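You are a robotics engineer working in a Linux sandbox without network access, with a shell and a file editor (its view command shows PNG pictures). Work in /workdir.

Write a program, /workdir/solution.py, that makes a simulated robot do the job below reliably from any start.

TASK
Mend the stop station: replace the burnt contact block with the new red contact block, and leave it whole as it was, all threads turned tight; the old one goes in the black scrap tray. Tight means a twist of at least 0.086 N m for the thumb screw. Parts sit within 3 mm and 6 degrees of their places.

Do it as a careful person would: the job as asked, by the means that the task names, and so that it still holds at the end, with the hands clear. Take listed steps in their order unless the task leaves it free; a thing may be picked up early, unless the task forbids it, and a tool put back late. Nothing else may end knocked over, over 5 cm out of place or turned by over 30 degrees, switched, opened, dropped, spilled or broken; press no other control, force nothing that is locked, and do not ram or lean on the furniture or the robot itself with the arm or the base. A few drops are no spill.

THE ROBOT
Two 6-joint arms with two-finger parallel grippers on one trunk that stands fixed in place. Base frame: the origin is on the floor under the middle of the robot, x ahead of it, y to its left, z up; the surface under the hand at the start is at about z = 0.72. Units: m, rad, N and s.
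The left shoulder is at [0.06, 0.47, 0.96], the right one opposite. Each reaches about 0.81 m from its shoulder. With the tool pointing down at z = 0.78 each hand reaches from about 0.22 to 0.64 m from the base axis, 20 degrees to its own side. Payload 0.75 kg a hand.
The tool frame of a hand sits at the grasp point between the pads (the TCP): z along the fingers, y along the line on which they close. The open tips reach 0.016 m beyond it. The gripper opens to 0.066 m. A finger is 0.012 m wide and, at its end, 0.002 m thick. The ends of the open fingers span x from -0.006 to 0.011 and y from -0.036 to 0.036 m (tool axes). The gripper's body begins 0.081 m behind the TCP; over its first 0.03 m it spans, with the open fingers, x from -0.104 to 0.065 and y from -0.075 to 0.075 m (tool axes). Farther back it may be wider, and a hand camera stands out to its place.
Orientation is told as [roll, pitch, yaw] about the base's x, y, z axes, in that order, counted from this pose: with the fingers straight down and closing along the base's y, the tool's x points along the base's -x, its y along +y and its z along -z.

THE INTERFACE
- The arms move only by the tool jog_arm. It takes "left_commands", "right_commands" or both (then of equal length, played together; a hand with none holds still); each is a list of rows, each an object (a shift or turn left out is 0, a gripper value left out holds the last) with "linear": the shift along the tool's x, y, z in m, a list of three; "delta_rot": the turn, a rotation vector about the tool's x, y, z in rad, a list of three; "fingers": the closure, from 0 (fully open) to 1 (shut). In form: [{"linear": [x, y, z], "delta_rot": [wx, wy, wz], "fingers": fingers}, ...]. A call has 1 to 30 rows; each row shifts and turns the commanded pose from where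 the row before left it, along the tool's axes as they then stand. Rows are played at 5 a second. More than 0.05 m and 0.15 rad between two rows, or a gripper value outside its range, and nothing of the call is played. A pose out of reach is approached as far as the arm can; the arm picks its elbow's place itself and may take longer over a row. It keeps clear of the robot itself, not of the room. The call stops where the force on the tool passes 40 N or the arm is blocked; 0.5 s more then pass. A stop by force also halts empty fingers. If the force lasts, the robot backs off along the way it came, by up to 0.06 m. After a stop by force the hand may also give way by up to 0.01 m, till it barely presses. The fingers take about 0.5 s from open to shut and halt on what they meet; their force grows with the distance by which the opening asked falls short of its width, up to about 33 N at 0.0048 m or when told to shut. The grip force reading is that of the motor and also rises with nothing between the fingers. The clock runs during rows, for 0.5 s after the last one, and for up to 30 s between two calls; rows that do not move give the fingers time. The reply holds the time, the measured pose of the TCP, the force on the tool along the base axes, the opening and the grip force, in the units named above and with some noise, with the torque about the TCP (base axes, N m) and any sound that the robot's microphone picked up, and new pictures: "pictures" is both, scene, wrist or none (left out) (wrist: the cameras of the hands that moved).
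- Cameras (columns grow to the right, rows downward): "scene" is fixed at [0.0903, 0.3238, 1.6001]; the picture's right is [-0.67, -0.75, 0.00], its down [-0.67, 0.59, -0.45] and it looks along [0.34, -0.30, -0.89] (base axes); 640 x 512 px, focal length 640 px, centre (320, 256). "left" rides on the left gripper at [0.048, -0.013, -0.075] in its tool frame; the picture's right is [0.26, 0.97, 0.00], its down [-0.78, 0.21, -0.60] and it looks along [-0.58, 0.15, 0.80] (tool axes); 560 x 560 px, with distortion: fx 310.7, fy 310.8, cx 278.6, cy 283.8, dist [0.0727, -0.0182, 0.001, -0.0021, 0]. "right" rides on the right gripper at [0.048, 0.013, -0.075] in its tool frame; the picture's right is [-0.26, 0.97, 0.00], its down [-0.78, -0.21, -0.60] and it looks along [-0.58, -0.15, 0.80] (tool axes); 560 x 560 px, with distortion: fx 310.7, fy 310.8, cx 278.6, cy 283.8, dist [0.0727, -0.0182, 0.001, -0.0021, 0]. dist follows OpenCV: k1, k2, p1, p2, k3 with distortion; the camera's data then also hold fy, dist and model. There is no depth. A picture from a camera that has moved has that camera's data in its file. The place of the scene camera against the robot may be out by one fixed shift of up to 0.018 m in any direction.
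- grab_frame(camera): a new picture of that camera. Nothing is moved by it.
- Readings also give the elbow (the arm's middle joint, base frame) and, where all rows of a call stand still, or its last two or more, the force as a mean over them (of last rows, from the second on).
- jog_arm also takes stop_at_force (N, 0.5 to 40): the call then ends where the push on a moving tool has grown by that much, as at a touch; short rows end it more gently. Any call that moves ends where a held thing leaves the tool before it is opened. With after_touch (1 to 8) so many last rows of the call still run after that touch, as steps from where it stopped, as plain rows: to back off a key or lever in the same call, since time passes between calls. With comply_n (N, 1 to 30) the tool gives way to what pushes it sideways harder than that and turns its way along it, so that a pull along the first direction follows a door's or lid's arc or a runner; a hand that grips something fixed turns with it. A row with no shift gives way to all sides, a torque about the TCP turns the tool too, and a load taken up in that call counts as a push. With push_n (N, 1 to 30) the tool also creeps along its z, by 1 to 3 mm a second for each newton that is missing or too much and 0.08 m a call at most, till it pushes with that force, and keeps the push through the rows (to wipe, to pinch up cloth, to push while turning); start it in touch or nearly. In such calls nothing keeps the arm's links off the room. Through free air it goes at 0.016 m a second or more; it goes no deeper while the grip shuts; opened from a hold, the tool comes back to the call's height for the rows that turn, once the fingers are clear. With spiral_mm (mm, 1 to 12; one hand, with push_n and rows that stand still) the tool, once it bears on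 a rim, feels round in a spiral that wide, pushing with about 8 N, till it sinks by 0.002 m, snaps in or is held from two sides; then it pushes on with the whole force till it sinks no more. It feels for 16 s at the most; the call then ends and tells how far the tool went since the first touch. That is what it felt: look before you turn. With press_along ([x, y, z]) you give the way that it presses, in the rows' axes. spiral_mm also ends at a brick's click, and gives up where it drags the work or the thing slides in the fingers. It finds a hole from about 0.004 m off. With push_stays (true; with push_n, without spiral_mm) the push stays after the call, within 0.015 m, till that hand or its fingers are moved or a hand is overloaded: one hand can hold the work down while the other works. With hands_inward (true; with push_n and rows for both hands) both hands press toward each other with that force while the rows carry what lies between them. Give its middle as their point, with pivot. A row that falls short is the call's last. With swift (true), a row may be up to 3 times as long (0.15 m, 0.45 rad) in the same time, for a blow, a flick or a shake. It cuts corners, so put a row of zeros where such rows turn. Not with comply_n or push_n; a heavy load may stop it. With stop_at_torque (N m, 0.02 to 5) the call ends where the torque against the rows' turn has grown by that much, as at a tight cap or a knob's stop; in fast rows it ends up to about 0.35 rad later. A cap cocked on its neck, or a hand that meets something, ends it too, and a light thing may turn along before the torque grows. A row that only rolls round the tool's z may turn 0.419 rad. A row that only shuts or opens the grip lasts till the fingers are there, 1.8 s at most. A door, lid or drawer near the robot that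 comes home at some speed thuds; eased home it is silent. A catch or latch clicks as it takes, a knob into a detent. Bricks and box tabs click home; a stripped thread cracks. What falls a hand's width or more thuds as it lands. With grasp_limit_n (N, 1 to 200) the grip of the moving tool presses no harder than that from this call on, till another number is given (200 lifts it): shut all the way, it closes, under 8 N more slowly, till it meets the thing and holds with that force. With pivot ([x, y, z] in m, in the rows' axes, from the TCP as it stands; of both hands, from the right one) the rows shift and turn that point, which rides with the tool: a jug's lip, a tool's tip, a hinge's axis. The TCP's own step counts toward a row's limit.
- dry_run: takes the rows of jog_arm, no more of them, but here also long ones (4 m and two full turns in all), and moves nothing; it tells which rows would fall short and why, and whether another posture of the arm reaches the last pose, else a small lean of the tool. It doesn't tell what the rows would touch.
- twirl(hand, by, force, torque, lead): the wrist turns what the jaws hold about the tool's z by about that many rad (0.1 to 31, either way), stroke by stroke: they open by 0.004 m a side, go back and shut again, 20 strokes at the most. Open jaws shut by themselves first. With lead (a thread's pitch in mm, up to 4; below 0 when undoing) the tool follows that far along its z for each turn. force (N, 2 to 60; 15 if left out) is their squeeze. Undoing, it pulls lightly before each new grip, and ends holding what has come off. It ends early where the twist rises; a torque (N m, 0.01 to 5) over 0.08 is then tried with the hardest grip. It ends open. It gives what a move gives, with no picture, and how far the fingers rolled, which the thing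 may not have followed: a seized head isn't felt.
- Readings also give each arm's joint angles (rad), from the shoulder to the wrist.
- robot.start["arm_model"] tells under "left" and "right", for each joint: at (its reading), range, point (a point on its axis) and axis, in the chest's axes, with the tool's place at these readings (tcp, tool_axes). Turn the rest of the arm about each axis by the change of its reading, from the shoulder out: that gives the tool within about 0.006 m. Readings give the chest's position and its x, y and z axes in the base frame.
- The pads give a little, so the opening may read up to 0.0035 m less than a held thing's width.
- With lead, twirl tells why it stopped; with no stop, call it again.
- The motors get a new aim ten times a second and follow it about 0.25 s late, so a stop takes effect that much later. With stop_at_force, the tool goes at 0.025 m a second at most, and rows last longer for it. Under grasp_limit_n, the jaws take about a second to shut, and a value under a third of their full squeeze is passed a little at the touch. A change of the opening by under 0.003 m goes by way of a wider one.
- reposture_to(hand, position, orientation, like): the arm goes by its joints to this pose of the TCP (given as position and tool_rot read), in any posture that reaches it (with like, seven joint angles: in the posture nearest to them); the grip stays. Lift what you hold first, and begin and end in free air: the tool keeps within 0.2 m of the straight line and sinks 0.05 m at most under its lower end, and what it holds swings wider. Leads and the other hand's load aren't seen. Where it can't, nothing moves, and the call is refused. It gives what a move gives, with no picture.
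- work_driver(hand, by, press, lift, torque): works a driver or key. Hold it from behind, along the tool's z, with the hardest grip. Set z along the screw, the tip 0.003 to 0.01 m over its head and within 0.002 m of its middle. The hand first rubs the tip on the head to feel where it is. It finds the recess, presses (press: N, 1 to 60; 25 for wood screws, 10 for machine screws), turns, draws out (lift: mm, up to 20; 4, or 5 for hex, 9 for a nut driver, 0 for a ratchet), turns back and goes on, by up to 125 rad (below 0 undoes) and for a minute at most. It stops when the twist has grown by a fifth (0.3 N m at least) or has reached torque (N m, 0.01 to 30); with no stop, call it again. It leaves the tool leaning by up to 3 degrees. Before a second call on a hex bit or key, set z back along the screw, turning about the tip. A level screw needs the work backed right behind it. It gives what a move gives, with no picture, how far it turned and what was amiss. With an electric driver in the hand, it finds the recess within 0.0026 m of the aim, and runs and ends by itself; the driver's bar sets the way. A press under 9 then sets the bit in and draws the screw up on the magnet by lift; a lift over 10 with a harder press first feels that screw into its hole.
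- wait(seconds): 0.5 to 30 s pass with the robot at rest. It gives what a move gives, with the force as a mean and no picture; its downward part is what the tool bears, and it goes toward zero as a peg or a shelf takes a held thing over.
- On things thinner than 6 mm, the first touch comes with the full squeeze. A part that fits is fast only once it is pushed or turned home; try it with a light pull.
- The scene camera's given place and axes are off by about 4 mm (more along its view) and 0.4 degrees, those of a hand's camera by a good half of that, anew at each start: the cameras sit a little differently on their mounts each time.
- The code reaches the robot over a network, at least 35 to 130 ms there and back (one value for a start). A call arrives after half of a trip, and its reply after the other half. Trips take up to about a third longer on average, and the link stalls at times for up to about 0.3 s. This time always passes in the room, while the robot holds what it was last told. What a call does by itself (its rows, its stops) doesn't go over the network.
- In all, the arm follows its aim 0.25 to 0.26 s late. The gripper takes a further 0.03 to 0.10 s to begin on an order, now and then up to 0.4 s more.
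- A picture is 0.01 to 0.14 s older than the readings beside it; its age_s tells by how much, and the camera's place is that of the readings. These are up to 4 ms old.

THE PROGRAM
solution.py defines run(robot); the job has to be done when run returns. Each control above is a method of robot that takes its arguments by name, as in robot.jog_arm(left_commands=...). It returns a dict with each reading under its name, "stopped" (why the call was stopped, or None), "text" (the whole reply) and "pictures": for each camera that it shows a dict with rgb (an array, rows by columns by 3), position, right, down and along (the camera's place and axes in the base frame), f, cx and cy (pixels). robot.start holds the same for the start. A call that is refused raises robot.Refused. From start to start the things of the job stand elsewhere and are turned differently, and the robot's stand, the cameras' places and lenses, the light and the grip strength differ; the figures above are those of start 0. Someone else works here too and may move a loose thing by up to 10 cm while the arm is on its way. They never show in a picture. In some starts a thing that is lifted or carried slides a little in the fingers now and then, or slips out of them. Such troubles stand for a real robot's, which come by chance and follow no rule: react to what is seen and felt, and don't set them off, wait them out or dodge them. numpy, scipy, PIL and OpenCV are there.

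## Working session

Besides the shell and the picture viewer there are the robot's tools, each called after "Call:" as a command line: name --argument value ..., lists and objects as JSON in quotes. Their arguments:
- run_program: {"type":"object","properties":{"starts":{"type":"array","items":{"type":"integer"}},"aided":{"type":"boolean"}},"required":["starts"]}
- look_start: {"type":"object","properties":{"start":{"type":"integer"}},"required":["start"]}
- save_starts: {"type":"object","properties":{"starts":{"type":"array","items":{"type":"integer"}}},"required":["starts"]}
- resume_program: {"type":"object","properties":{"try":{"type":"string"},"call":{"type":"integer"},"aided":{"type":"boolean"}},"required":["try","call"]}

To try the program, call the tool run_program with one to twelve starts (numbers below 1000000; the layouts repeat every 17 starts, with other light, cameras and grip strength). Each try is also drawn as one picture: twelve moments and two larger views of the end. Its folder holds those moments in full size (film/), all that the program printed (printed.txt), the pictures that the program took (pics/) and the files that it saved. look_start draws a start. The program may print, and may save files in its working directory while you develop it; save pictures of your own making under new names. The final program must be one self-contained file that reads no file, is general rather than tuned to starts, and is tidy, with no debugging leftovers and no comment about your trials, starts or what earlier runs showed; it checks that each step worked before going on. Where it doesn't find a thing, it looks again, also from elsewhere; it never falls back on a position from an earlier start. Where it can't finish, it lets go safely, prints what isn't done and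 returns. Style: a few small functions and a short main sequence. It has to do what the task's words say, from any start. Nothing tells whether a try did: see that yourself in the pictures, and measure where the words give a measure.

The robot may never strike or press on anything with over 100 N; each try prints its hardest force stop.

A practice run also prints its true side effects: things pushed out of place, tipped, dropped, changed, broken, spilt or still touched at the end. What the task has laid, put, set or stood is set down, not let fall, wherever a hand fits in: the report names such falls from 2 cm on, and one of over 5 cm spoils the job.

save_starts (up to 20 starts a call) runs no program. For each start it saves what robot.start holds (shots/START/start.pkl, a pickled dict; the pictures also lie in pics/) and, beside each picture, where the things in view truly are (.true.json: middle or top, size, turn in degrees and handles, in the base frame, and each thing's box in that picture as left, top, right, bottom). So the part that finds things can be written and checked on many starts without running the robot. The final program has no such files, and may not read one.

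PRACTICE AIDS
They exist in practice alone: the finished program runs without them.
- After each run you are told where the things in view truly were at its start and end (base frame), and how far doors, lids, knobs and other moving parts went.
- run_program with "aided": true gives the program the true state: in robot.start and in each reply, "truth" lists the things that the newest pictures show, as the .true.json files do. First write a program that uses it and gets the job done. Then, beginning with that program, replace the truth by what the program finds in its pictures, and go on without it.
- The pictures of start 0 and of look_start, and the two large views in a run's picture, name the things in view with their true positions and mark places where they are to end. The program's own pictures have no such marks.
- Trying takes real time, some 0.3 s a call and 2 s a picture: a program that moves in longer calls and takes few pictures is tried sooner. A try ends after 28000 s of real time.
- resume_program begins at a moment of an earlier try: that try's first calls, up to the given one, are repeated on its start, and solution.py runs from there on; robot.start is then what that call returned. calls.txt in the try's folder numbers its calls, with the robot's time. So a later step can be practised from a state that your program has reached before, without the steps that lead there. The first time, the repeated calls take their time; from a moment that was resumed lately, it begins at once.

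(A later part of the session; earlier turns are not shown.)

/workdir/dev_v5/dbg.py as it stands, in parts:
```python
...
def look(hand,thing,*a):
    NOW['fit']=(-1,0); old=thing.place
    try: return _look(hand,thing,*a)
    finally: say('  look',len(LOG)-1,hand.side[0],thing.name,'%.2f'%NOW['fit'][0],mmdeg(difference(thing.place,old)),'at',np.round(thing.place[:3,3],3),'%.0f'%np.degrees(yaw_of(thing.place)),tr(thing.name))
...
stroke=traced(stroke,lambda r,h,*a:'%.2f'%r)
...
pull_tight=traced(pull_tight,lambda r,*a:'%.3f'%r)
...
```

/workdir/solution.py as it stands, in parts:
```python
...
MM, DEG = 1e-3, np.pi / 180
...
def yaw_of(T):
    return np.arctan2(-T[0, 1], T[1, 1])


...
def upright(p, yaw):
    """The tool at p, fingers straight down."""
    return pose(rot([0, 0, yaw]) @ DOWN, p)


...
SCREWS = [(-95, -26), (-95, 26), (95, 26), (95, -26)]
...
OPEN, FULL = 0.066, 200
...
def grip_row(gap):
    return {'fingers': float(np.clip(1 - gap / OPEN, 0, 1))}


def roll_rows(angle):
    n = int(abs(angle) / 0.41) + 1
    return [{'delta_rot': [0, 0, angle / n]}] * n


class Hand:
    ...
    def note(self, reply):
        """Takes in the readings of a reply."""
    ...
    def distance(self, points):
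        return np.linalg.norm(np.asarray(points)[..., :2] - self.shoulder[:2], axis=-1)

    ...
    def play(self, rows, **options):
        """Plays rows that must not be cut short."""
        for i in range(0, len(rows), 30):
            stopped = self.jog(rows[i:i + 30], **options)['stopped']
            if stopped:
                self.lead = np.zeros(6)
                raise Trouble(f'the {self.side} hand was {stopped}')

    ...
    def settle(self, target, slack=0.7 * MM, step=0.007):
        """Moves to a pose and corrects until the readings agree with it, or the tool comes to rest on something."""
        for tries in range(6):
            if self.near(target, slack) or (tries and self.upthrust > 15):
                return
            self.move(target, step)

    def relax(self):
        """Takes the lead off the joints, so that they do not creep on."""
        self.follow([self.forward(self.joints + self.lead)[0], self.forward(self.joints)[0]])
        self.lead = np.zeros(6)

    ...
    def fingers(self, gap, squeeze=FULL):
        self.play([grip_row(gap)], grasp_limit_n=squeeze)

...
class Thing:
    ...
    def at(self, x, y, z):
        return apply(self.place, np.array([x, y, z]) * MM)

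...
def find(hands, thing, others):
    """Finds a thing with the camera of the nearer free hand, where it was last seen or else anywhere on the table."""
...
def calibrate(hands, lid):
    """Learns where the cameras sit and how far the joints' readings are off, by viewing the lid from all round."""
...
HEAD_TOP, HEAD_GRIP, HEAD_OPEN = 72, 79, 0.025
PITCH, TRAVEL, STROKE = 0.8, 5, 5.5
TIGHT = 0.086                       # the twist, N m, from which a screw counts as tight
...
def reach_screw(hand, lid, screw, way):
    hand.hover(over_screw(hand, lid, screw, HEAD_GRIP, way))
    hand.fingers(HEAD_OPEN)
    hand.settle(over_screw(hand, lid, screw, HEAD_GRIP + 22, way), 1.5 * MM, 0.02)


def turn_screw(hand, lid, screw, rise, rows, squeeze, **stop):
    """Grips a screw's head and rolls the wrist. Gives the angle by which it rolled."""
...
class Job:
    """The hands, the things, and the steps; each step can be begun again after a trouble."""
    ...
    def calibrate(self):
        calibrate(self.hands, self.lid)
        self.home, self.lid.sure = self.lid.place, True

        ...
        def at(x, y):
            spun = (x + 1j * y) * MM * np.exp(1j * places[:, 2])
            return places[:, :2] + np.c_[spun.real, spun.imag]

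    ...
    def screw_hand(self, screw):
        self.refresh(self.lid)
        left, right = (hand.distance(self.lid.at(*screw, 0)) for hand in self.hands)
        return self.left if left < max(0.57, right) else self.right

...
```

Call:
run_program --starts '[1003,1004,1005,1006,1007,1008,1009,1010,1011,1012,1013,1014]'

```text
start 1003: the program ran to its end; ended at 1675 s after 1011 calls; force stops 0; side effects: none; picture: runs/049_start1003/film.png
truly, at the start (base frame, m): stop station base middle [0.372, 0.187, 0.741], turned -113.0 degrees; stop station lid middle [0.368, 0.179, 0.764], turned -113.0 degrees; red contact block middle [0.361, -0.006, 0.735], turned -170.0 degrees; red button head middle [0.387, 0.225, 0.789], turned -113.0 degrees; green button head middle [0.368, 0.179, 0.784], turned -113.0 degrees; blue button head middle [0.349, 0.133, 0.784], turned -113.0 degrees; thumb screw middle [0.381, 0.277, 0.762], turned -113.0 degrees; thumb screw middle [0.429, 0.257, 0.762], turned -113.0 degrees; thumb screw middle [0.308, 0.101, 0.762], turned -113.0 degrees; thumb screw middle [0.356, 0.081, 0.762], turned -113.0 degrees; black scrap tray top [0.459, -0.04, 0.724], turned -104.0 degrees; screw stand middle [0.42, 0.345, 0.744], turned -90.0 degrees; circuit board middle [0.58, 0.28, 0.729], turned -86.0 degrees; black scrap tray middle [0.459, -0.04, 0.732], turned -104.0 degrees; test button middle [0.592, 0.11, 0.772], slid to -0.0 (shut 0.0, open 0.004); battery pack middle [0.62, 0.4, 0.731], turned -80.0 degrees
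truly, at the end (base frame, m): stop station base middle [0.359, 0.197, 0.741], turned -115.0 degrees; stop station lid middle [0.355, 0.189, 0.764], turned -115.0 degrees; red button head middle [0.376, 0.234, 0.789], turned -115.0 degrees; green button head middle [0.355, 0.189, 0.784], turned -115.0 degrees; blue button head middle [0.334, 0.144, 0.784], turned -115.0 degrees; thumb screw middle [0.371, 0.286, 0.762], turned -160.0 degrees; thumb screw middle [0.418, 0.264, 0.762], turned -149.0 degrees; thumb screw middle [0.291, 0.114, 0.762], turned -170.0 degrees; thumb screw middle [0.339, 0.092, 0.762], turned -151.0 degrees; burnt contact block middle [0.456, -0.037, 0.739], turned -142.0 degrees; black scrap tray top [0.461, -0.042, 0.724], turned -104.0 degrees; screw stand middle [0.42, 0.345, 0.744], turned -90.0 degrees; small white cup middle [0.58, 0.5, 0.759], turned -90.0 degrees; battery pack middle [0.62, 0.4, 0.731], turned -80.0 degrees; circuit board middle [0.58, 0.28, 0.729], turned -86.0 degrees
truly, parts that move: test button slides from 0 (shut) to 4 (open) mm: -0 at the start, -0 to -0 on the way, -0 at the end; flash button slides from 0 (shut) to 4 (open) mm: -0 at the start, -0 to -0 on the way, -0 at the end; tester lid clamp turns from 0 (shut) to 90 (open) degrees: 90 at the start, 90 to 90 on the way, 90 at the end; tester lid turns from 0 (shut) to 100 (open) degrees: -0 at the start, -0 to -0 on the way, -0 at the end
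Done.

start 1004: the program ran to its end; ended at 1824 s after 1088 calls; force stops 0; side effects: none; picture: runs/049_start1004/film.png
truly, at the start (base frame, m): stop station base middle [0.351, 0.075, 0.741], turned -73.0 degrees; stop station lid middle [0.353, 0.066, 0.764], turned -73.0 degrees; red contact block middle [0.461, 0.065, 0.735], turned -133.0 degrees; red button head middle [0.339, 0.114, 0.789], turned -73.0 degrees; green button head middle [0.353, 0.066, 0.784], turned -73.0 degrees; blue button head middle [0.368, 0.018, 0.784], turned -73.0 degrees; thumb screw middle [0.301, 0.15, 0.762], turned -73.0 degrees; thumb screw middle [0.351, 0.165, 0.762], turned -73.0 degrees; thumb screw middle [0.355, -0.032, 0.762], turned -73.0 degrees; thumb screw middle [0.405, -0.017, 0.762], turned -73.0 degrees; black scrap tray top [0.41, -0.149, 0.724], turned -157.0 degrees; screw stand middle [0.42, 0.245, 0.744], turned -90.0 degrees; small white cup middle [0.58, 0.4, 0.759], turned -90.0 degrees; circuit board middle [0.58, 0.18, 0.729], turned -86.0 degrees; battery pack middle [0.62, 0.3, 0.731], turned -80.0 degrees; hex key middle [0.655, 0.14, 0.722], turned -85.0 degrees
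truly, at the end (base frame, m): stop station base middle [0.349, 0.075, 0.741], turned -73.0 degrees; stop station lid middle [0.352, 0.066, 0.764], turned -73.0 degrees; red button head middle [0.337, 0.114, 0.789], turned -73.0 degrees; green button head middle [0.352, 0.066, 0.784], turned -73.0 degrees; blue button head middle [0.366, 0.018, 0.784], turned -73.0 degrees; thumb screw middle [0.299, 0.15, 0.762], turned -151.0 degrees; thumb screw middle [0.349, 0.165, 0.762], turned -123.0 degrees; thumb screw middle [0.354, -0.032, 0.762], turned -73.0 degrees; thumb screw middle [0.404, -0.017, 0.762], turned -110.0 degrees; burnt contact block middle [0.413, -0.147, 0.739], turned 133.0 degrees; black scrap tray top [0.411, -0.148, 0.724], turned -157.0 degrees; screw stand middle [0.42, 0.245, 0.744], turned -90.0 degrees
truly, parts that move: flash button slides from 0 (shut) to 4 (open) mm: -0 at the start, -0 to -0 on the way, -0 at the end; test button slides from 0 (shut) to 4 (open) mm: -0 at the start, -0 to -0 on the way, -0 at the end; tester lid clamp turns from 0 (shut) to 90 (open) degrees: 90 at the start, 90 to 90 on the way, 90 at the end; tester lid turns from 0 (shut) to 100 (open) degrees: -0 at the start, -0 to -0 on the way, -0 at the end; sprung pin bed slides from 0 (shut) to 1 (open) mm: -0 at the start, -0 to -0 on the way, -0 at the end
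Done.

start 1005: the program ran to its end; ended at 1793 s after 1020 calls; force stops 0; side effects: none; picture: runs/049_start1005/film.png
truly, at the start (base frame, m): stop station base middle [0.38, 0.043, 0.741], turned -125.0 degrees; stop station lid middle [0.375, 0.035, 0.764], turned -125.0 degrees; red contact block middle [0.322, -0.141, 0.735], turned 130.0 degrees; red button head middle [0.403, 0.077, 0.789], turned -125.0 degrees; green button head middle [0.375, 0.035, 0.784], turned -125.0 degrees; blue button head middle [0.347, -0.006, 0.784], turned -125.0 degrees; thumb screw middle [0.408, 0.128, 0.762], turned -125.0 degrees; thumb screw middle [0.45, 0.099, 0.762], turned -125.0 degrees; thumb screw middle [0.3, -0.028, 0.762], turned -125.0 degrees; thumb screw middle [0.342, -0.057, 0.762], turned -125.0 degrees; black scrap tray top [0.437, -0.164, 0.724], turned 101.0 degrees; black scrap tray middle [0.437, -0.164, 0.732], turned 101.0 degrees; flash button middle [0.592, -0.09, 0.772], slid to -0.0 (shut 0.0, open 0.004); screw stand middle [0.42, 0.195, 0.744], turned -90.0 degrees; tester lid clamp middle [0.671, -0.218, 0.817], turned to 90.0 degrees (shut 0.0, open 90.0); tester lid middle [0.728, -0.12, 0.8], turned to -0.0 degrees (shut 0.0, open 100.0)
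truly, at the end (base frame, m): stop station base middle [0.371, 0.048, 0.741], turned -128.0 degrees; stop station lid middle [0.366, 0.041, 0.764], turned -128.0 degrees; red button head middle [0.396, 0.08, 0.789], turned -128.0 degrees; green button head middle [0.366, 0.041, 0.784], turned -128.0 degrees; blue button head middle [0.335, 0.001, 0.784], turned -128.0 degrees; thumb screw middle [0.403, 0.132, 0.762], turned -176.0 degrees; thumb screw middle [0.444, 0.1, 0.762], turned 170.0 degrees; thumb screw middle [0.287, -0.018, 0.762], turned 172.0 degrees; thumb screw middle [0.328, -0.05, 0.762], turned -169.0 degrees; burnt contact block middle [0.437, -0.165, 0.739], turned -51.0 degrees; black scrap tray top [0.437, -0.164, 0.724], turned 101.0 degrees; screw stand middle [0.42, 0.195, 0.744], turned -90.0 degrees
truly, parts that move: flash button slides from 0 (shut) to 4 (open) mm: -0 at the start, -0 to -0 on the way, -0 at the end; tester lid clamp turns from 0 (shut) to 90 (open) degrees: 90 at the start, 90 to 90 on the way, 90 at the end; tester lid turns from 0 (shut) to 100 (open) degrees: -0 at the start, -0 to -0 on the way, -0 at the end; sprung pin bed slides from 0 (shut) to 1 (open) mm: -0 at the start, -0 to -0 on the way, -0 at the end; test button slides from 0 (shut) to 4 (open) mm: -0 at the start, -0 to -0 on the way, -0 at the end
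Trouble: the lid is not in the hand
Done.

start 1006: the program ran to its end; ended at 1733 s after 990 calls; force stops 0; side effects: none; picture: runs/049_start1006/film.png
truly, at the start (base frame, m): stop station base middle [0.457, 0.13, 0.741], turned -63.0 degrees; stop station lid middle [0.461, 0.122, 0.764], turned -63.0 degrees; red contact block middle [0.332, 0.207, 0.735], turned -136.0 degrees; red button head middle [0.439, 0.167, 0.789], turned -63.0 degrees; green button head middle [0.461, 0.122, 0.784], turned -63.0 degrees; blue button head middle [0.484, 0.078, 0.784], turned -63.0 degrees; thumb screw middle [0.395, 0.195, 0.762], turned -63.0 degrees; thumb screw middle [0.441, 0.219, 0.762], turned -63.0 degrees; thumb screw middle [0.481, 0.026, 0.762], turned -63.0 degrees; thumb screw middle [0.527, 0.049, 0.762], turned -63.0 degrees; black scrap tray top [0.498, -0.066, 0.724], turned -101.0 degrees; screw stand middle [0.47, 0.295, 0.744], turned -90.0 degrees; black scrap tray middle [0.498, -0.066, 0.732], turned -101.0 degrees; circuit board middle [0.63, 0.23, 0.729], turned -86.0 degrees; test button middle [0.642, 0.06, 0.772], slid to -0.0 (shut 0.0, open 0.004); small white cup middle [0.63, 0.45, 0.759], turned -90.0 degrees
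truly, at the end (base frame, m): stop station base middle [0.46, 0.13, 0.741], turned -63.0 degrees; stop station lid middle [0.464, 0.122, 0.764], turned -63.0 degrees; red button head middle [0.441, 0.167, 0.789], turned -63.0 degrees; green button head middle [0.464, 0.122, 0.784], turned -63.0 degrees; blue button head middle [0.487, 0.078, 0.784], turned -63.0 degrees; thumb screw middle [0.397, 0.195, 0.762], turned -114.0 degrees; thumb screw middle [0.443, 0.218, 0.762], turned -100.0 degrees; thumb screw middle [0.485, 0.026, 0.762], turned -104.0 degrees; thumb screw middle [0.531, 0.05, 0.762], turned -87.0 degrees; burnt contact block middle [0.498, -0.067, 0.739], turned 133.0 degrees; black scrap tray top [0.5, -0.065, 0.724], turned -101.0 degrees; screw stand middle [0.47, 0.295, 0.744], turned -91.0 degrees; small white cup middle [0.63, 0.45, 0.759], turned -90.0 degrees
truly, parts that move: test button slides from 0 (shut) to 4 (open) mm: -0 at the start, -0 to -0 on the way, -0 at the end; flash button slides from 0 (shut) to 4 (open) mm: -0 at the start, -0 to -0 on the way, -0 at the end; tester lid clamp turns from 0 (shut) to 90 (open) degrees: 90 at the start, 90 to 90 on the way, 90 at the end; tester lid turns from 0 (shut) to 100 (open) degrees: -0 at the start, -0 to -0 on the way, -0 at the end; sprung pin bed slides from 0 (shut) to 1 (open) mm: -0 at the start, -0 to -0 on the way, -0 at the end
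Done.

start 1007: the program ran to its end; ended at 2086 s after 1095 calls; force stops 0; side effects: none; picture: runs/049_start1007/film.png
truly, at the start (base frame, m): stop station base middle [0.351, -0.022, 0.741], turned -138.0 degrees; stop station lid middle [0.344, -0.028, 0.764], turned -138.0 degrees; red contact block middle [0.406, 0.117, 0.735], turned 100.0 degrees; red button head middle [0.381, 0.006, 0.789], turned -138.0 degrees; green button head middle [0.344, -0.028, 0.784], turned -138.0 degrees; blue button head middle [0.307, -0.062, 0.784], turned -138.0 degrees; thumb screw middle [0.397, 0.055, 0.762], turned -138.0 degrees; thumb screw middle [0.432, 0.017, 0.762], turned -138.0 degrees; thumb screw middle [0.256, -0.073, 0.762], turned -138.0 degrees; thumb screw middle [0.291, -0.111, 0.762], turned -138.0 degrees; black scrap tray top [0.343, -0.195, 0.724], turned -81.0 degrees; black scrap tray middle [0.343, -0.195, 0.732], turned -81.0 degrees; screw stand middle [0.37, 0.195, 0.744], turned -90.0 degrees; flash button middle [0.542, -0.09, 0.772], slid to -0.0 (shut 0.0, open 0.004); tester lid clamp middle [0.621, -0.218, 0.817], turned to 90.0 degrees (shut 0.0, open 90.0); test button middle [0.542, -0.04, 0.772], slid to -0.0 (shut 0.0, open 0.004)
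truly, at the end (base frame, m): stop station base middle [0.344, -0.01, 0.741], turned -133.0 degrees; stop station lid middle [0.338, -0.016, 0.764], turned -133.0 degrees; red button head middle [0.372, 0.02, 0.789], turned -133.0 degrees; green button head middle [0.338, -0.016, 0.784], turned -133.0 degrees; blue button head middle [0.303, -0.052, 0.784], turned -133.0 degrees; thumb screw middle [0.384, 0.071, 0.762], turned -158.0 degrees; thumb screw middle [0.422, 0.035, 0.762], turned 180.0 degrees; thumb screw middle [0.253, -0.067, 0.762], turned 177.0 degrees; thumb screw middle [0.291, -0.103, 0.762], turned 178.0 degrees; burnt contact block middle [0.345, -0.195, 0.739], turned -46.0 degrees; black scrap tray top [0.343, -0.195, 0.724], turned -81.0 degrees; small white cup middle [0.53, 0.35, 0.759], turned -90.0 degrees; screw stand middle [0.37, 0.195, 0.744], turned -90.0 degrees; black scrap tray middle [0.343, -0.195, 0.732], turned -81.0 degrees; green cup nest middle [0.705, -0.615, 0.857], turned -90.0 degrees
truly, parts that move: flash button slides from 0 (shut) to 4 (open) mm: -0 at the start, -0 to -0 on the way, -0 at the end; tester lid clamp turns from 0 (shut) to 90 (open) degrees: 90 at the start, 90 to 90 on the way, 90 at the end; test button slides from 0 (shut) to 4 (open) mm: -0 at the start, -0 to -0 on the way, -0 at the end; tester lid turns from 0 (shut) to 100 (open) degrees: -0 at the start, -0 to -0 on the way, -0 at the end
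Done.

start 1008: the program ran to its end; ended at 1717 s after 1079 calls; force stops 0; side effects: none; picture: runs/049_start1008/film.png
truly, at the start (base frame, m): stop station base middle [0.329, 0.149, 0.741], turned -91.0 degrees; stop station lid middle [0.329, 0.14, 0.764], turned -91.0 degrees; red contact block middle [0.262, 0.083, 0.735], turned 16.0 degrees; red button head middle [0.33, 0.19, 0.789], turned -91.0 degrees; green button head middle [0.329, 0.14, 0.784], turned -91.0 degrees; blue button head middle [0.328, 0.09, 0.784], turned -91.0 degrees; thumb screw middle [0.305, 0.236, 0.762], turned -91.0 degrees; thumb screw middle [0.357, 0.235, 0.762], turned -91.0 degrees; thumb screw middle [0.301, 0.046, 0.762], turned -91.0 degrees; thumb screw middle [0.353, 0.045, 0.762], turned -91.0 degrees; black scrap tray top [0.453, 0.026, 0.724], turned 56.0 degrees; black scrap tray middle [0.453, 0.026, 0.732], turned 56.0 degrees; screw stand middle [0.42, 0.395, 0.744], turned -90.0 degrees; small white cup middle [0.58, 0.55, 0.759], turned -90.0 degrees; circuit board middle [0.58, 0.33, 0.729], turned -86.0 degrees; battery pack middle [0.62, 0.45, 0.731], turned -80.0 degrees
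truly, at the end (base frame, m): stop station base middle [0.316, 0.158, 0.741], turned -99.0 degrees; stop station lid middle [0.314, 0.15, 0.764], turned -99.0 degrees; red button head middle [0.322, 0.199, 0.789], turned -99.0 degrees; green button head middle [0.314, 0.15, 0.784], turned -99.0 degrees; blue button head middle [0.307, 0.1, 0.784], turned -99.0 degrees; thumb screw middle [0.303, 0.247, 0.762], turned -141.0 degrees; thumb screw middle [0.355, 0.239, 0.762], turned -140.0 degrees; thumb screw middle [0.274, 0.06, 0.762], turned -146.0 degrees; thumb screw middle [0.325, 0.052, 0.762], turned -145.0 degrees; burnt contact block middle [0.453, 0.025, 0.739], turned -140.0 degrees; black scrap tray top [0.454, 0.025, 0.724], turned 56.0 degrees; screw stand middle [0.42, 0.395, 0.744], turned -90.0 degrees; small white cup middle [0.58, 0.55, 0.759], turned -90.0 degrees; battery pack middle [0.62, 0.45, 0.731], turned -80.0 degrees; circuit board middle [0.58, 0.33, 0.729], turned -86.0 degrees
truly, parts that move: flash button slides from 0 (shut) to 4 (open) mm: -0 at the start, -0 to -0 on the way, -0 at the end; test button slides from 0 (shut) to 4 (open) mm: -0 at the start, -0 to -0 on the way, -0 at the end; tester lid clamp turns from 0 (shut) to 90 (open) degrees: 90 at the start, 90 to 90 on the way, 90 at the end; tester lid turns from 0 (shut) to 100 (open) degrees: -0 at the start, -0 to -0 on the way, -0 at the end
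Done.

start 1009: the program ran to its end; ended at 1777 s after 978 calls; force stops 0; side effects: none; picture: runs/049_start1009/film.png
truly, at the start (base frame, m): stop station base middle [0.46, 0.212, 0.741], turned -127.0 degrees; stop station lid middle [0.455, 0.205, 0.764], turned -127.0 degrees; red contact block middle [0.384, 0.063, 0.735], turned 34.0 degrees; red button head middle [0.485, 0.245, 0.789], turned -127.0 degrees; green button head middle [0.455, 0.205, 0.784], turned -127.0 degrees; blue button head middle [0.424, 0.165, 0.784], turned -127.0 degrees; thumb screw middle [0.492, 0.296, 0.762], turned -127.0 degrees; thumb screw middle [0.533, 0.265, 0.762], turned -127.0 degrees; thumb screw middle [0.376, 0.145, 0.762], turned -127.0 degrees; thumb screw middle [0.418, 0.114, 0.762], turned -127.0 degrees; black scrap tray top [0.515, 0.029, 0.724], turned -94.0 degrees; screw stand middle [0.47, 0.395, 0.744], turned -90.0 degrees; black scrap tray middle [0.515, 0.029, 0.732], turned -94.0 degrees; circuit board middle [0.63, 0.33, 0.729], turned -86.0 degrees; small white cup middle [0.63, 0.55, 0.759], turned -90.0 degrees; flash button middle [0.642, 0.11, 0.772], slid to -0.0 (shut 0.0, open 0.004)
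truly, at the end (base frame, m): stop station base middle [0.461, 0.211, 0.741], turned -128.0 degrees; stop station lid middle [0.455, 0.204, 0.764], turned -128.0 degrees; red button head middle [0.486, 0.243, 0.789], turned -128.0 degrees; green button head middle [0.455, 0.204, 0.784], turned -128.0 degrees; blue button head middle [0.424, 0.165, 0.784], turned -128.0 degrees; thumb screw middle [0.493, 0.295, 0.762], turned -171.0 degrees; thumb screw middle [0.534, 0.263, 0.762], turned -165.0 degrees; thumb screw middle [0.376, 0.145, 0.762], turned -159.0 degrees; thumb screw middle [0.417, 0.113, 0.762], turned -167.0 degrees; burnt contact block middle [0.516, 0.028, 0.739], turned -134.0 degrees; black scrap tray top [0.519, 0.026, 0.724], turned -94.0 degrees; screw stand middle [0.47, 0.395, 0.744], turned -90.0 degrees
truly, parts that move: flash button slides from 0 (shut) to 4 (open) mm: -0 at the start, -0 to -0 on the way, -0 at the end; tester lid clamp turns from 0 (shut) to 90 (open) degrees: 90 at the start, 90 to 90 on the way, 90 at the end; test button slides from 0 (shut) to 4 (open) mm: -0 at the start, -0 to -0 on the way, -0 at the end; tester lid turns from 0 (shut) to 100 (open) degrees: -0 at the start, -0 to -0 on the way, -0 at the end; sprung pin bed slides from 0 (shut) to 1 (open) mm: -0 at the start, -0 to -0 on the way, -0 at the end
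Trouble: the plate jams on its way in
Done.

start 1010: the program ran to its end; ended at 1649 s after 962 calls; force stops 1, the hardest at 40 N; side effects: none; picture: runs/049_start1010/film.png
truly, at the start (base frame, m): stop station base middle [0.32, 0.157, 0.741], turned -87.0 degrees; stop station lid middle [0.321, 0.148, 0.764], turned -87.0 degrees; red contact block middle [0.3, -0.071, 0.735], turned -13.0 degrees; red button head middle [0.318, 0.198, 0.789], turned -87.0 degrees; green button head middle [0.321, 0.148, 0.784], turned -87.0 degrees; blue button head middle [0.324, 0.098, 0.784], turned -87.0 degrees; thumb screw middle [0.289, 0.241, 0.762], turned -87.0 degrees; thumb screw middle [0.341, 0.244, 0.762], turned -87.0 degrees; thumb screw middle [0.301, 0.052, 0.762], turned -87.0 degrees; thumb screw middle [0.352, 0.055, 0.762], turned -87.0 degrees; black scrap tray top [0.454, 0.105, 0.724], turned -31.0 degrees; screw stand middle [0.42, 0.345, 0.744], turned -90.0 degrees; circuit board middle [0.58, 0.28, 0.729], turned -86.0 degrees; black scrap tray middle [0.454, 0.105, 0.732], turned -31.0 degrees; test button middle [0.592, 0.11, 0.772], slid to -0.0 (shut 0.0, open 0.004); battery pack middle [0.62, 0.4, 0.731], turned -80.0 degrees
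truly, at the end (base frame, m): stop station base middle [0.322, 0.156, 0.741], turned -87.0 degrees; stop station lid middle [0.323, 0.147, 0.764], turned -87.0 degrees; red button head middle [0.32, 0.197, 0.789], turned -87.0 degrees; green button head middle [0.323, 0.147, 0.784], turned -87.0 degrees; blue button head middle [0.325, 0.097, 0.784], turned -87.0 degrees; thumb screw middle [0.292, 0.24, 0.762], turned -129.0 degrees; thumb screw middle [0.344, 0.243, 0.762], turned -126.0 degrees; thumb screw middle [0.302, 0.051, 0.762], turned -140.0 degrees; thumb screw middle [0.354, 0.053, 0.762], turned -136.0 degrees; burnt contact block middle [0.456, 0.103, 0.739], turned -133.0 degrees; black scrap tray top [0.455, 0.105, 0.724], turned -31.0 degrees; screw stand middle [0.42, 0.345, 0.744], turned -90.0 degrees; battery pack middle [0.62, 0.4, 0.731], turned -80.0 degrees; circuit board middle [0.58, 0.28, 0.729], turned -86.0 degrees
truly, parts that move: test button slides from 0 (shut) to 4 (open) mm: -0 at the start, -0 to -0 on the way, -0 at the end; flash button slides from 0 (shut) to 4 (open) mm: -0 at the start, -0 to -0 on the way, -0 at the end; tester lid clamp turns from 0 (shut) to 90 (open) degrees: 90 at the start, 90 to 90 on the way, 90 at the end
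Trouble: the left hand was stopped in row 5 (left hand): the force on the tool passed its limit at 40 N (the readings are from after the stop); the commanded pose is now the measured one
Done.

start 1011: the program ran to its end; ended at 1849 s after 1086 calls; force stops 0; side effects: none; picture: runs/049_start1011/film.png
truly, at the start (base frame, m): stop station base middle [0.465, 0.118, 0.741], turned -109.0 degrees; stop station lid middle [0.462, 0.109, 0.764], turned -109.0 degrees; red contact block middle [0.346, -0.083, 0.735], turned 132.0 degrees; red button head middle [0.479, 0.157, 0.789], turned -109.0 degrees; green button head middle [0.462, 0.109, 0.784], turned -109.0 degrees; blue button head middle [0.446, 0.062, 0.784], turned -109.0 degrees; thumb screw middle [0.469, 0.208, 0.762], turned -109.0 degrees; thumb screw middle [0.518, 0.19, 0.762], turned -109.0 degrees; thumb screw middle [0.406, 0.028, 0.762], turned -109.0 degrees; thumb screw middle [0.455, 0.011, 0.762], turned -109.0 degrees; black scrap tray top [0.464, -0.085, 0.724], turned -74.0 degrees; screw stand middle [0.47, 0.295, 0.744], turned -90.0 degrees; black scrap tray middle [0.464, -0.085, 0.732], turned -74.0 degrees; circuit board middle [0.63, 0.23, 0.729], turned -86.0 degrees; test button middle [0.642, 0.06, 0.772], slid to -0.0 (shut 0.0, open 0.004); flash button middle [0.642, 0.01, 0.772], slid to -0.0 (shut 0.0, open 0.004)
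truly, at the end (base frame, m): stop station base middle [0.465, 0.118, 0.741], turned -109.0 degrees; stop station lid middle [0.462, 0.109, 0.764], turned -109.0 degrees; red button head middle [0.478, 0.156, 0.789], turned -109.0 degrees; green button head middle [0.462, 0.109, 0.784], turned -109.0 degrees; blue button head middle [0.446, 0.062, 0.784], turned -109.0 degrees; thumb screw middle [0.469, 0.207, 0.762], turned -144.0 degrees; thumb screw middle [0.518, 0.19, 0.762], turned -147.0 degrees; thumb screw middle [0.407, 0.028, 0.762], turned -152.0 degrees; thumb screw middle [0.456, 0.011, 0.762], turned -146.0 degrees; burnt contact block middle [0.463, -0.085, 0.739], turned 133.0 degrees; black scrap tray top [0.464, -0.085, 0.724], turned -74.0 degrees; screw stand middle [0.47, 0.295, 0.744], turned -90.0 degrees
truly, parts that move: test button slides from 0 (shut) to 4 (open) mm: -0 at the start, -0 to -0 on the way, -0 at the end; flash button slides from 0 (shut) to 4 (open) mm: -0 at the start, -0 to -0 on the way, -0 at the end; tester lid clamp turns from 0 (shut) to 90 (open) degrees: 90 at the start, 90 to 90 on the way, 90 at the end; tester lid turns from 0 (shut) to 100 (open) degrees: -0 at the start, -0 to -0 on the way, -0 at the end; sprung pin bed slides from 0 (shut) to 1 (open) mm: -0 at the start, -0 to -0 on the way, -0 at the end
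Done.

start 1012: the program ran to its end; ended at 1703 s after 945 calls; force stops 0; side effects: none; picture: runs/049_start1012/film.png
truly, at the start (base frame, m): stop station base middle [0.336, 0.003, 0.741], turned -93.0 degrees; stop station lid middle [0.335, -0.006, 0.764], turned -93.0 degrees; red contact block middle [0.417, -0.086, 0.735], turned -169.0 degrees; red button head middle [0.338, 0.044, 0.789], turned -93.0 degrees; green button head middle [0.335, -0.006, 0.784], turned -93.0 degrees; blue button head middle [0.333, -0.056, 0.784], turned -93.0 degrees; thumb screw middle [0.314, 0.09, 0.762], turned -93.0 degrees; thumb screw middle [0.366, 0.088, 0.762], turned -93.0 degrees; thumb screw middle [0.304, -0.099, 0.762], turned -93.0 degrees; thumb screw middle [0.356, -0.102, 0.762], turned -93.0 degrees; black scrap tray top [0.428, -0.186, 0.724], turned -88.0 degrees; screw stand middle [0.37, 0.195, 0.744], turned -90.0 degrees; test button middle [0.542, -0.04, 0.772], slid to -0.0 (shut 0.0, open 0.004); black scrap tray middle [0.428, -0.186, 0.732], turned -88.0 degrees; circuit board middle [0.53, 0.13, 0.729], turned -86.0 degrees; flash button middle [0.542, -0.09, 0.772], slid to -0.0 (shut 0.0, open 0.004)
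truly, at the end (base frame, m): stop station base middle [0.319, 0.003, 0.741], turned -92.0 degrees; stop station lid middle [0.318, -0.006, 0.764], turned -92.0 degrees; red button head middle [0.32, 0.044, 0.789], turned -92.0 degrees; green button head middle [0.318, -0.006, 0.784], turned -92.0 degrees; blue button head middle [0.317, -0.056, 0.784], turned -92.0 degrees; thumb screw middle [0.296, 0.09, 0.762], turned -137.0 degrees; thumb screw middle [0.348, 0.088, 0.762], turned -142.0 degrees; thumb screw middle [0.289, -0.1, 0.762], turned -131.0 degrees; thumb screw middle [0.341, -0.102, 0.762], turned -139.0 degrees; burnt contact block middle [0.431, -0.186, 0.739], turned 127.0 degrees; black scrap tray top [0.428, -0.186, 0.724], turned -88.0 degrees; screw stand middle [0.37, 0.195, 0.744], turned -90.0 degrees; black scrap tray middle [0.428, -0.186, 0.732], turned -88.0 degrees; green cup nest middle [0.705, -0.615, 0.857], turned -90.0 degrees; battery pack middle [0.57, 0.25, 0.731], turned -80.0 degrees
truly, parts that move: test button slides from 0 (shut) to 4 (open) mm: -0 at the start, -0 to -0 on the way, -0 at the end; flash button slides from 0 (shut) to 4 (open) mm: -0 at the start, -0 to -0 on the way, -0 at the end; tester lid clamp turns from 0 (shut) to 90 (open) degrees: 90 at the start, 90 to 90 on the way, 90 at the end; tester lid turns from 0 (shut) to 100 (open) degrees: -0 at the start, -0 to -0 on the way, -0 at the end; sprung pin bed slides from 0 (shut) to 1 (open) mm: -0 at the start, -0 to -0 on the way, -0 at the end
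Done.

start 1013: the program ran to its end; ended at 1964 s after 1101 calls; force stops 0; side effects: none; picture: runs/049_start1013/film.png
truly, at the start (base frame, m): stop station base middle [0.393, 0.01, 0.741], turned -71.0 degrees; stop station lid middle [0.396, 0.001, 0.764], turned -71.0 degrees; red contact block middle [0.259, -0.221, 0.735], turned 104.0 degrees; red button head middle [0.38, 0.048, 0.789], turned -71.0 degrees; green button head middle [0.396, 0.001, 0.784], turned -71.0 degrees; blue button head middle [0.412, -0.046, 0.784], turned -71.0 degrees; thumb screw middle [0.341, 0.083, 0.762], turned -71.0 degrees; thumb screw middle [0.39, 0.099, 0.762], turned -71.0 degrees; thumb screw middle [0.402, -0.097, 0.762], turned -71.0 degrees; thumb screw middle [0.451, -0.081, 0.762], turned -71.0 degrees; black scrap tray top [0.405, -0.192, 0.724], turned -104.0 degrees; screw stand middle [0.37, 0.195, 0.744], turned -90.0 degrees; tester lid clamp middle [0.621, -0.218, 0.817], turned to 90.0 degrees (shut 0.0, open 90.0); black scrap tray middle [0.405, -0.192, 0.732], turned -104.0 degrees; flash button middle [0.542, -0.09, 0.772], slid to -0.0 (shut 0.0, open 0.004); test button middle [0.542, -0.04, 0.772], slid to -0.0 (shut 0.0, open 0.004)
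truly, at the end (base frame, m): stop station base middle [0.394, 0.008, 0.741], turned -72.0 degrees; stop station lid middle [0.397, 0.0, 0.764], turned -72.0 degrees; red button head middle [0.381, 0.047, 0.789], turned -72.0 degrees; green button head middle [0.397, 0.0, 0.784], turned -72.0 degrees; blue button head middle [0.412, -0.047, 0.784], turned -72.0 degrees; thumb screw middle [0.342, 0.082, 0.762], turned -110.0 degrees; thumb screw middle [0.391, 0.098, 0.762], turned -117.0 degrees; thumb screw middle [0.402, -0.099, 0.762], turned -107.0 degrees; thumb screw middle [0.451, -0.082, 0.762], turned -103.0 degrees; burnt contact block middle [0.405, -0.19, 0.739], turned 129.0 degrees; black scrap tray top [0.405, -0.192, 0.724], turned -104.0 degrees; screw stand middle [0.37, 0.195, 0.744], turned -90.0 degrees; black scrap tray middle [0.405, -0.192, 0.732], turned -104.0 degrees; tester lid clamp middle [0.621, -0.218, 0.817], turned to 90.0 degrees (shut 0.0, open 90.0); green cup nest middle [0.705, -0.615, 0.857], turned -90.0 degrees
truly, parts that move: tester lid clamp turns from 0 (shut) to 90 (open) degrees: 90 at the start, 90 to 90 on the way, 90 at the end; flash button slides from 0 (shut) to 4 (open) mm: -0 at the start, -0 to -0 on the way, -0 at the end; test button slides from 0 (shut) to 4 (open) mm: -0 at the start, -0 to -0 on the way, -0 at the end; tester lid turns from 0 (shut) to 100 (open) degrees: -0 at the start, -0 to -0 on the way, -0 at the end; sprung pin bed slides from 0 (shut) to 1 (open) mm: -0 at the start, -0 to -0 on the way, -0 at the end
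Done.

start 1014: the program ran to its end; ended at 1783 s after 1033 calls; force stops 0; side effects: none; picture: runs/049_start1014/film.png
truly, at the start (base frame, m): stop station base middle [0.411, 0.077, 0.741], turned -101.0 degrees; stop station lid middle [0.41, 0.068, 0.764], turned -101.0 degrees; red contact block middle [0.387, -0.097, 0.735], turned -68.0 degrees; red button head middle [0.419, 0.117, 0.789], turned -101.0 degrees; green button head middle [0.41, 0.068, 0.784], turned -101.0 degrees; blue button head middle [0.4, 0.019, 0.784], turned -101.0 degrees; thumb screw middle [0.402, 0.166, 0.762], turned -101.0 degrees; thumb screw middle [0.453, 0.156, 0.762], turned -101.0 degrees; thumb screw middle [0.366, -0.02, 0.762], turned -101.0 degrees; thumb screw middle [0.417, -0.03, 0.762], turned -101.0 degrees; black scrap tray top [0.48, -0.125, 0.724], turned 79.0 degrees; screw stand middle [0.47, 0.245, 0.744], turned -90.0 degrees; black scrap tray middle [0.48, -0.125, 0.732], turned 79.0 degrees; flash button middle [0.642, -0.04, 0.772], slid to -0.0 (shut 0.0, open 0.004); test button middle [0.642, 0.01, 0.772], slid to -0.0 (shut 0.0, open 0.004); circuit board middle [0.63, 0.18, 0.729], turned -86.0 degrees
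truly, at the end (base frame, m): stop station base middle [0.393, 0.076, 0.741], turned -105.0 degrees; stop station lid middle [0.391, 0.068, 0.764], turned -105.0 degrees; red button head middle [0.404, 0.116, 0.789], turned -105.0 degrees; green button head middle [0.391, 0.068, 0.784], turned -105.0 degrees; blue button head middle [0.378, 0.02, 0.784], turned -105.0 degrees; thumb screw middle [0.391, 0.166, 0.762], turned -146.0 degrees; thumb screw middle [0.441, 0.152, 0.762], turned -149.0 degrees; thumb screw middle [0.341, -0.017, 0.762], turned -148.0 degrees; thumb screw middle [0.391, -0.031, 0.762], turned -156.0 degrees; burnt contact block middle [0.483, -0.122, 0.739], turned 129.0 degrees; black scrap tray top [0.48, -0.125, 0.724], turned 79.0 degrees; screw stand middle [0.47, 0.245, 0.744], turned -90.0 degrees; small white cup middle [0.63, 0.4, 0.759], turned -90.0 degrees
truly, parts that move: flash button slides from 0 (shut) to 4 (open) mm: -0 at the start, -0 to -0 on the way, -0 at the end; test button slides from 0 (shut) to 4 (open) mm: -0 at the start, -0 to -0 on the way, -0 at the end; tester lid clamp turns from 0 (shut) to 90 (open) degrees: 90 at the start, 90 to 90 on the way, 90 at the end; tester lid turns from 0 (shut) to 100 (open) degrees: -0 at the start, -0 to -0 on the way, -0 at the end; sprung pin bed slides from 0 (shut) to 1 (open) mm: -0 at the start, -0 to -0 on the way, -0 at the end
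Trouble: the fingers missed the new block
Done.
```

```bash
cd /workdir; cat > tmp/x_tt.py <<'E'

def run(robot):
    job=Job(robot); job.calibrate(); lid=job.lid; f=open('tt.txt','w')
    def ang(h):
        look(h,lid); s=NOW['truth']['thumb screw']; L=NOW['truth']['stop station lid']; return int((s['yaw']-L['yaw']+180)%360-180)
    def rep(h,tag,*a): print(h.side[0],tag,'-> %d'%ang(h),*a,h.heard,file=f,flush=True); h.heard=''
    def stop_pull(h,screw,d,n):
        a=turn_screw(h,lid,screw,0,roll_rows(d)*n,30,stop_at_torque=TIGHT); st=h.reply['stopped']
        h.play([grip_row(HEAD_OPEN)]+roll_rows(-a)); rep(h,'stop%.2f'%d,'rolled %.2f'%a,bool(st))
    def tw(h,screw):
        look(h,lid); h.settle(upright(lid.at(*screw,HEAD_GRIP),yaw_of(h.pose)),.9*MM); h.relax(); j=h.joints[5]
        r=h.note(robot.twirl(hand=h.side,by=0.7,force=33,torque=0.1,lead=0.8)); h.lead=np.zeros(6); h.fingers(HEAD_OPEN)
        rep(h,'twirl',repr(r['stopped']),repr(r['text'][:r['text'].find('t: ')][:260]))
    try:
      for screw in (SCREWS[1],SCREWS[2]):
        h=job.screw_hand(screw)
        if h.distance(lid.at(*screw,0))>0.595: continue
        for k in range(4):
            reach_screw(h,lid,screw,-1); stroke(h,lid,screw,0,-1,FULL); rep(h,'UNDONE')
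            reach_screw(h,lid,screw,1)
            stop_pull(h,screw,0.05,10); stop_pull(h,screw,0.1,6); rep(h,'pull','%.3f'%pull_tight(h,lid,screw,0))
            if k%2: tw(h,screw); reach_screw(h,lid,screw,1)
            stroke(h,lid,screw,0,1,30); rep(h,'SLIP STROKE')
            rep(h,'pull','%.3f'%pull_tight(h,lid,screw,0)); stop_pull(h,screw,0.05,10); stop_pull(h,screw,0.1,6)
            if k%2: tw(h,screw); reach_screw(h,lid,screw,1)
            turn_screw(h,lid,screw,0,roll_rows(0.15)*20,30); h.play([grip_row(HEAD_OPEN)]+roll_rows(-3)); rep(h,'long pull')
    except Exception: print(traceback.format_exc(),file=f)
    f.close()
E
sh mk.sh dev/dbg.py > /dev/null; cat tmp/x_tt.py >> solution.py; cat mk.sh; for r in runs/04[67]_*; do echo $r $(awk '/STEP/{if(t&&l)printf "[%s ] ",l; l=""; t=($4=="tighten")} t&&/stroke/{if($3<5.3)l=l" "$3; else l=l"."} t&&/pull_tight/{l=l" ("$3")"}' $r/log.txt); done | cut -c10-
```

```text
cat dev/a_geom.py dev/b_vis.py dev/c_arm.py dev/d_find.py dev/e_hand.py dev/f_job.py "$@" > solution.py
start340 [....... (0.105) (0.110) ] [....... (0.095) (0.162) ] [....... (0.060) (0.085) 0.64 (0.058) (0.038) 0.45 (0.037) (0.052) 0.29 (0.045) (0.032) 1.19 (0.038) (0.065) 0.15 (0.163) (0.083) ] [....... (0.092) (0.070) ]
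start341 [....... (0.162) (0.153) ] [....... (0.118) (0.193) ] [....... (0.117) (0.095) ] [....... (0.127) (0.105) ]
start343
start344 [....... (0.060) (0.038) 0.28 (0.180) (0.202) ] [....... (0.103) (0.055) ] [....... (0.118) (0.212) ] [....... (0.023) (0.153) ]
start346 [....... (0.005) (0.042) 0.12 (0.085) (0.068) 0.06 (0.062) (0.075) 0.15 (0.067) (0.067) 0.12 (0.082) (0.038) 0.10 (0.068) (0.047) 0.47 (0.112) (0.095) ] [....... (0.077) (0.070) 0.08 (0.068) (0.082) 0.19 (0.032) (0.017) 0.14 (0.087) (0.058) ] [...... 5.16 (0.008) (0.050) 0.75 (0.090) (0.095) ] [....... (0.097) (0.057) ]
start348 [....... (0.053) (0.067) 0.26 (0.057) (0.095) ] [....... (0.072) (0.213) ] [....... (0.057) (0.125) ] [....... (0.092) (0.107) ]
start350 [....... (0.168) (0.168) ] [....... (0.122) (0.133) ] [....... (0.132) (0.132) ] [....... (0.037) (0.058) 0.14 (0.160) (0.175) ]
start351 [....... (0.092) (0.150) ] [....... (0.172) (0.200) ] [....... (0.150) (0.103) ] [....... (0.107) (0.018) ]
start352 [....... (0.170) (0.070) ] [....... (0.085) (0.190) ] [....... (0.102) (0.157) ] [....... (0.103) (0.032) ]
start353 [....... (0.185) (0.222) ] [....... (0.155) (0.218) ] [....... (0.090) (0.042) ] [....... (0.002) (0.097) ]
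start354 [...... 5.27 (0.062) (-0.018) 0.89 (0.192) (-0.033) ] [....... (-0.003) (0.140) ] [....... (0.088) (0.087) ] [....... (0.082) (0.085) 0.12 (0.128) (0.065) ]
start356 [....... (0.102) (0.148) ] [....... (0.102) (0.140) ] [....... (0.052) (0.218) ] [....... (0.155) (0.173) ]
start358 [....... (0.222) (0.143) ] [....... (0.162) (0.065) ] [....... (0.150) (0.122) ] [....... (0.107) (0.092) ]
start359 [....... (0.102) (0.102) ] [....... (0.085) (0.107) ] [....... (0.037) (0.082) 0.15 (0.090) (0.092) ] [....... (0.102) (0.118) ]
start360 [....... (0.100) (0.005) ] [....... (0.127) (0.105) ] [....... (0.078) (0.127) ] [....... (0.085) (0.057) 0.09 (0.075) (0.140) ]
start362 [....... (0.085) (0.090) ] [....... (0.183) (0.253) ] [....... (0.077) (0.027) 0.10 (0.015) (0.045) 0.10 (0.153) (0.147) ] [....... (0.118) (0.163) ]
start363 [....... (0.102) (0.207) ] [....... (0.097) (0.073) ] [....... (0.133) (0.015) ] [....... (0.095) (0.098) ]
start364 [....... (0.052) (0.043) 0.17 (0.148) (0.123) ] [....... (0.127) (0.110) ] [....... (0.138) (0.160) ] [....... (0.085) (0.107) ]
start365 [....... (0.110) (0.167) ] [....... (0.223) (0.123) ] [....... (0.067) (0.127) ] [....... (0.178) (0.063) ]
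start366 [....... (0.083) (0.013) 0.17 (0.057) (0.152) ] [....... (0.155) (0.150) ] [....... (0.158) (0.193) ] [....... (0.182) (0.093) ]
start367 [....... (0.070) (0.250) ] [....... (0.043) (0.078) 0.10 (0.013) (-0.023) 0.11 (0.172) (0.130) ] [....... (0.083) (0.102) ] [....... (0.100) (0.013) ]
start370 [....... (0.113) (0.082) ] [....... (0.043) (0.145) ] [....... (0.100) (0.090) ] [....... (0.055) (0.148) ]
start371 [....... (-0.020) (0.117) ] [....... (0.090) (0.068) ] [....... (0.098) (0.102) ] [....... (0.155) (0.062) ]
start372 [....... (0.138) (-0.003) ] [....... (0.118) (0.058) ] [....... (0.107) (0.087) ] [....... (0.158) (0.173) ]
```

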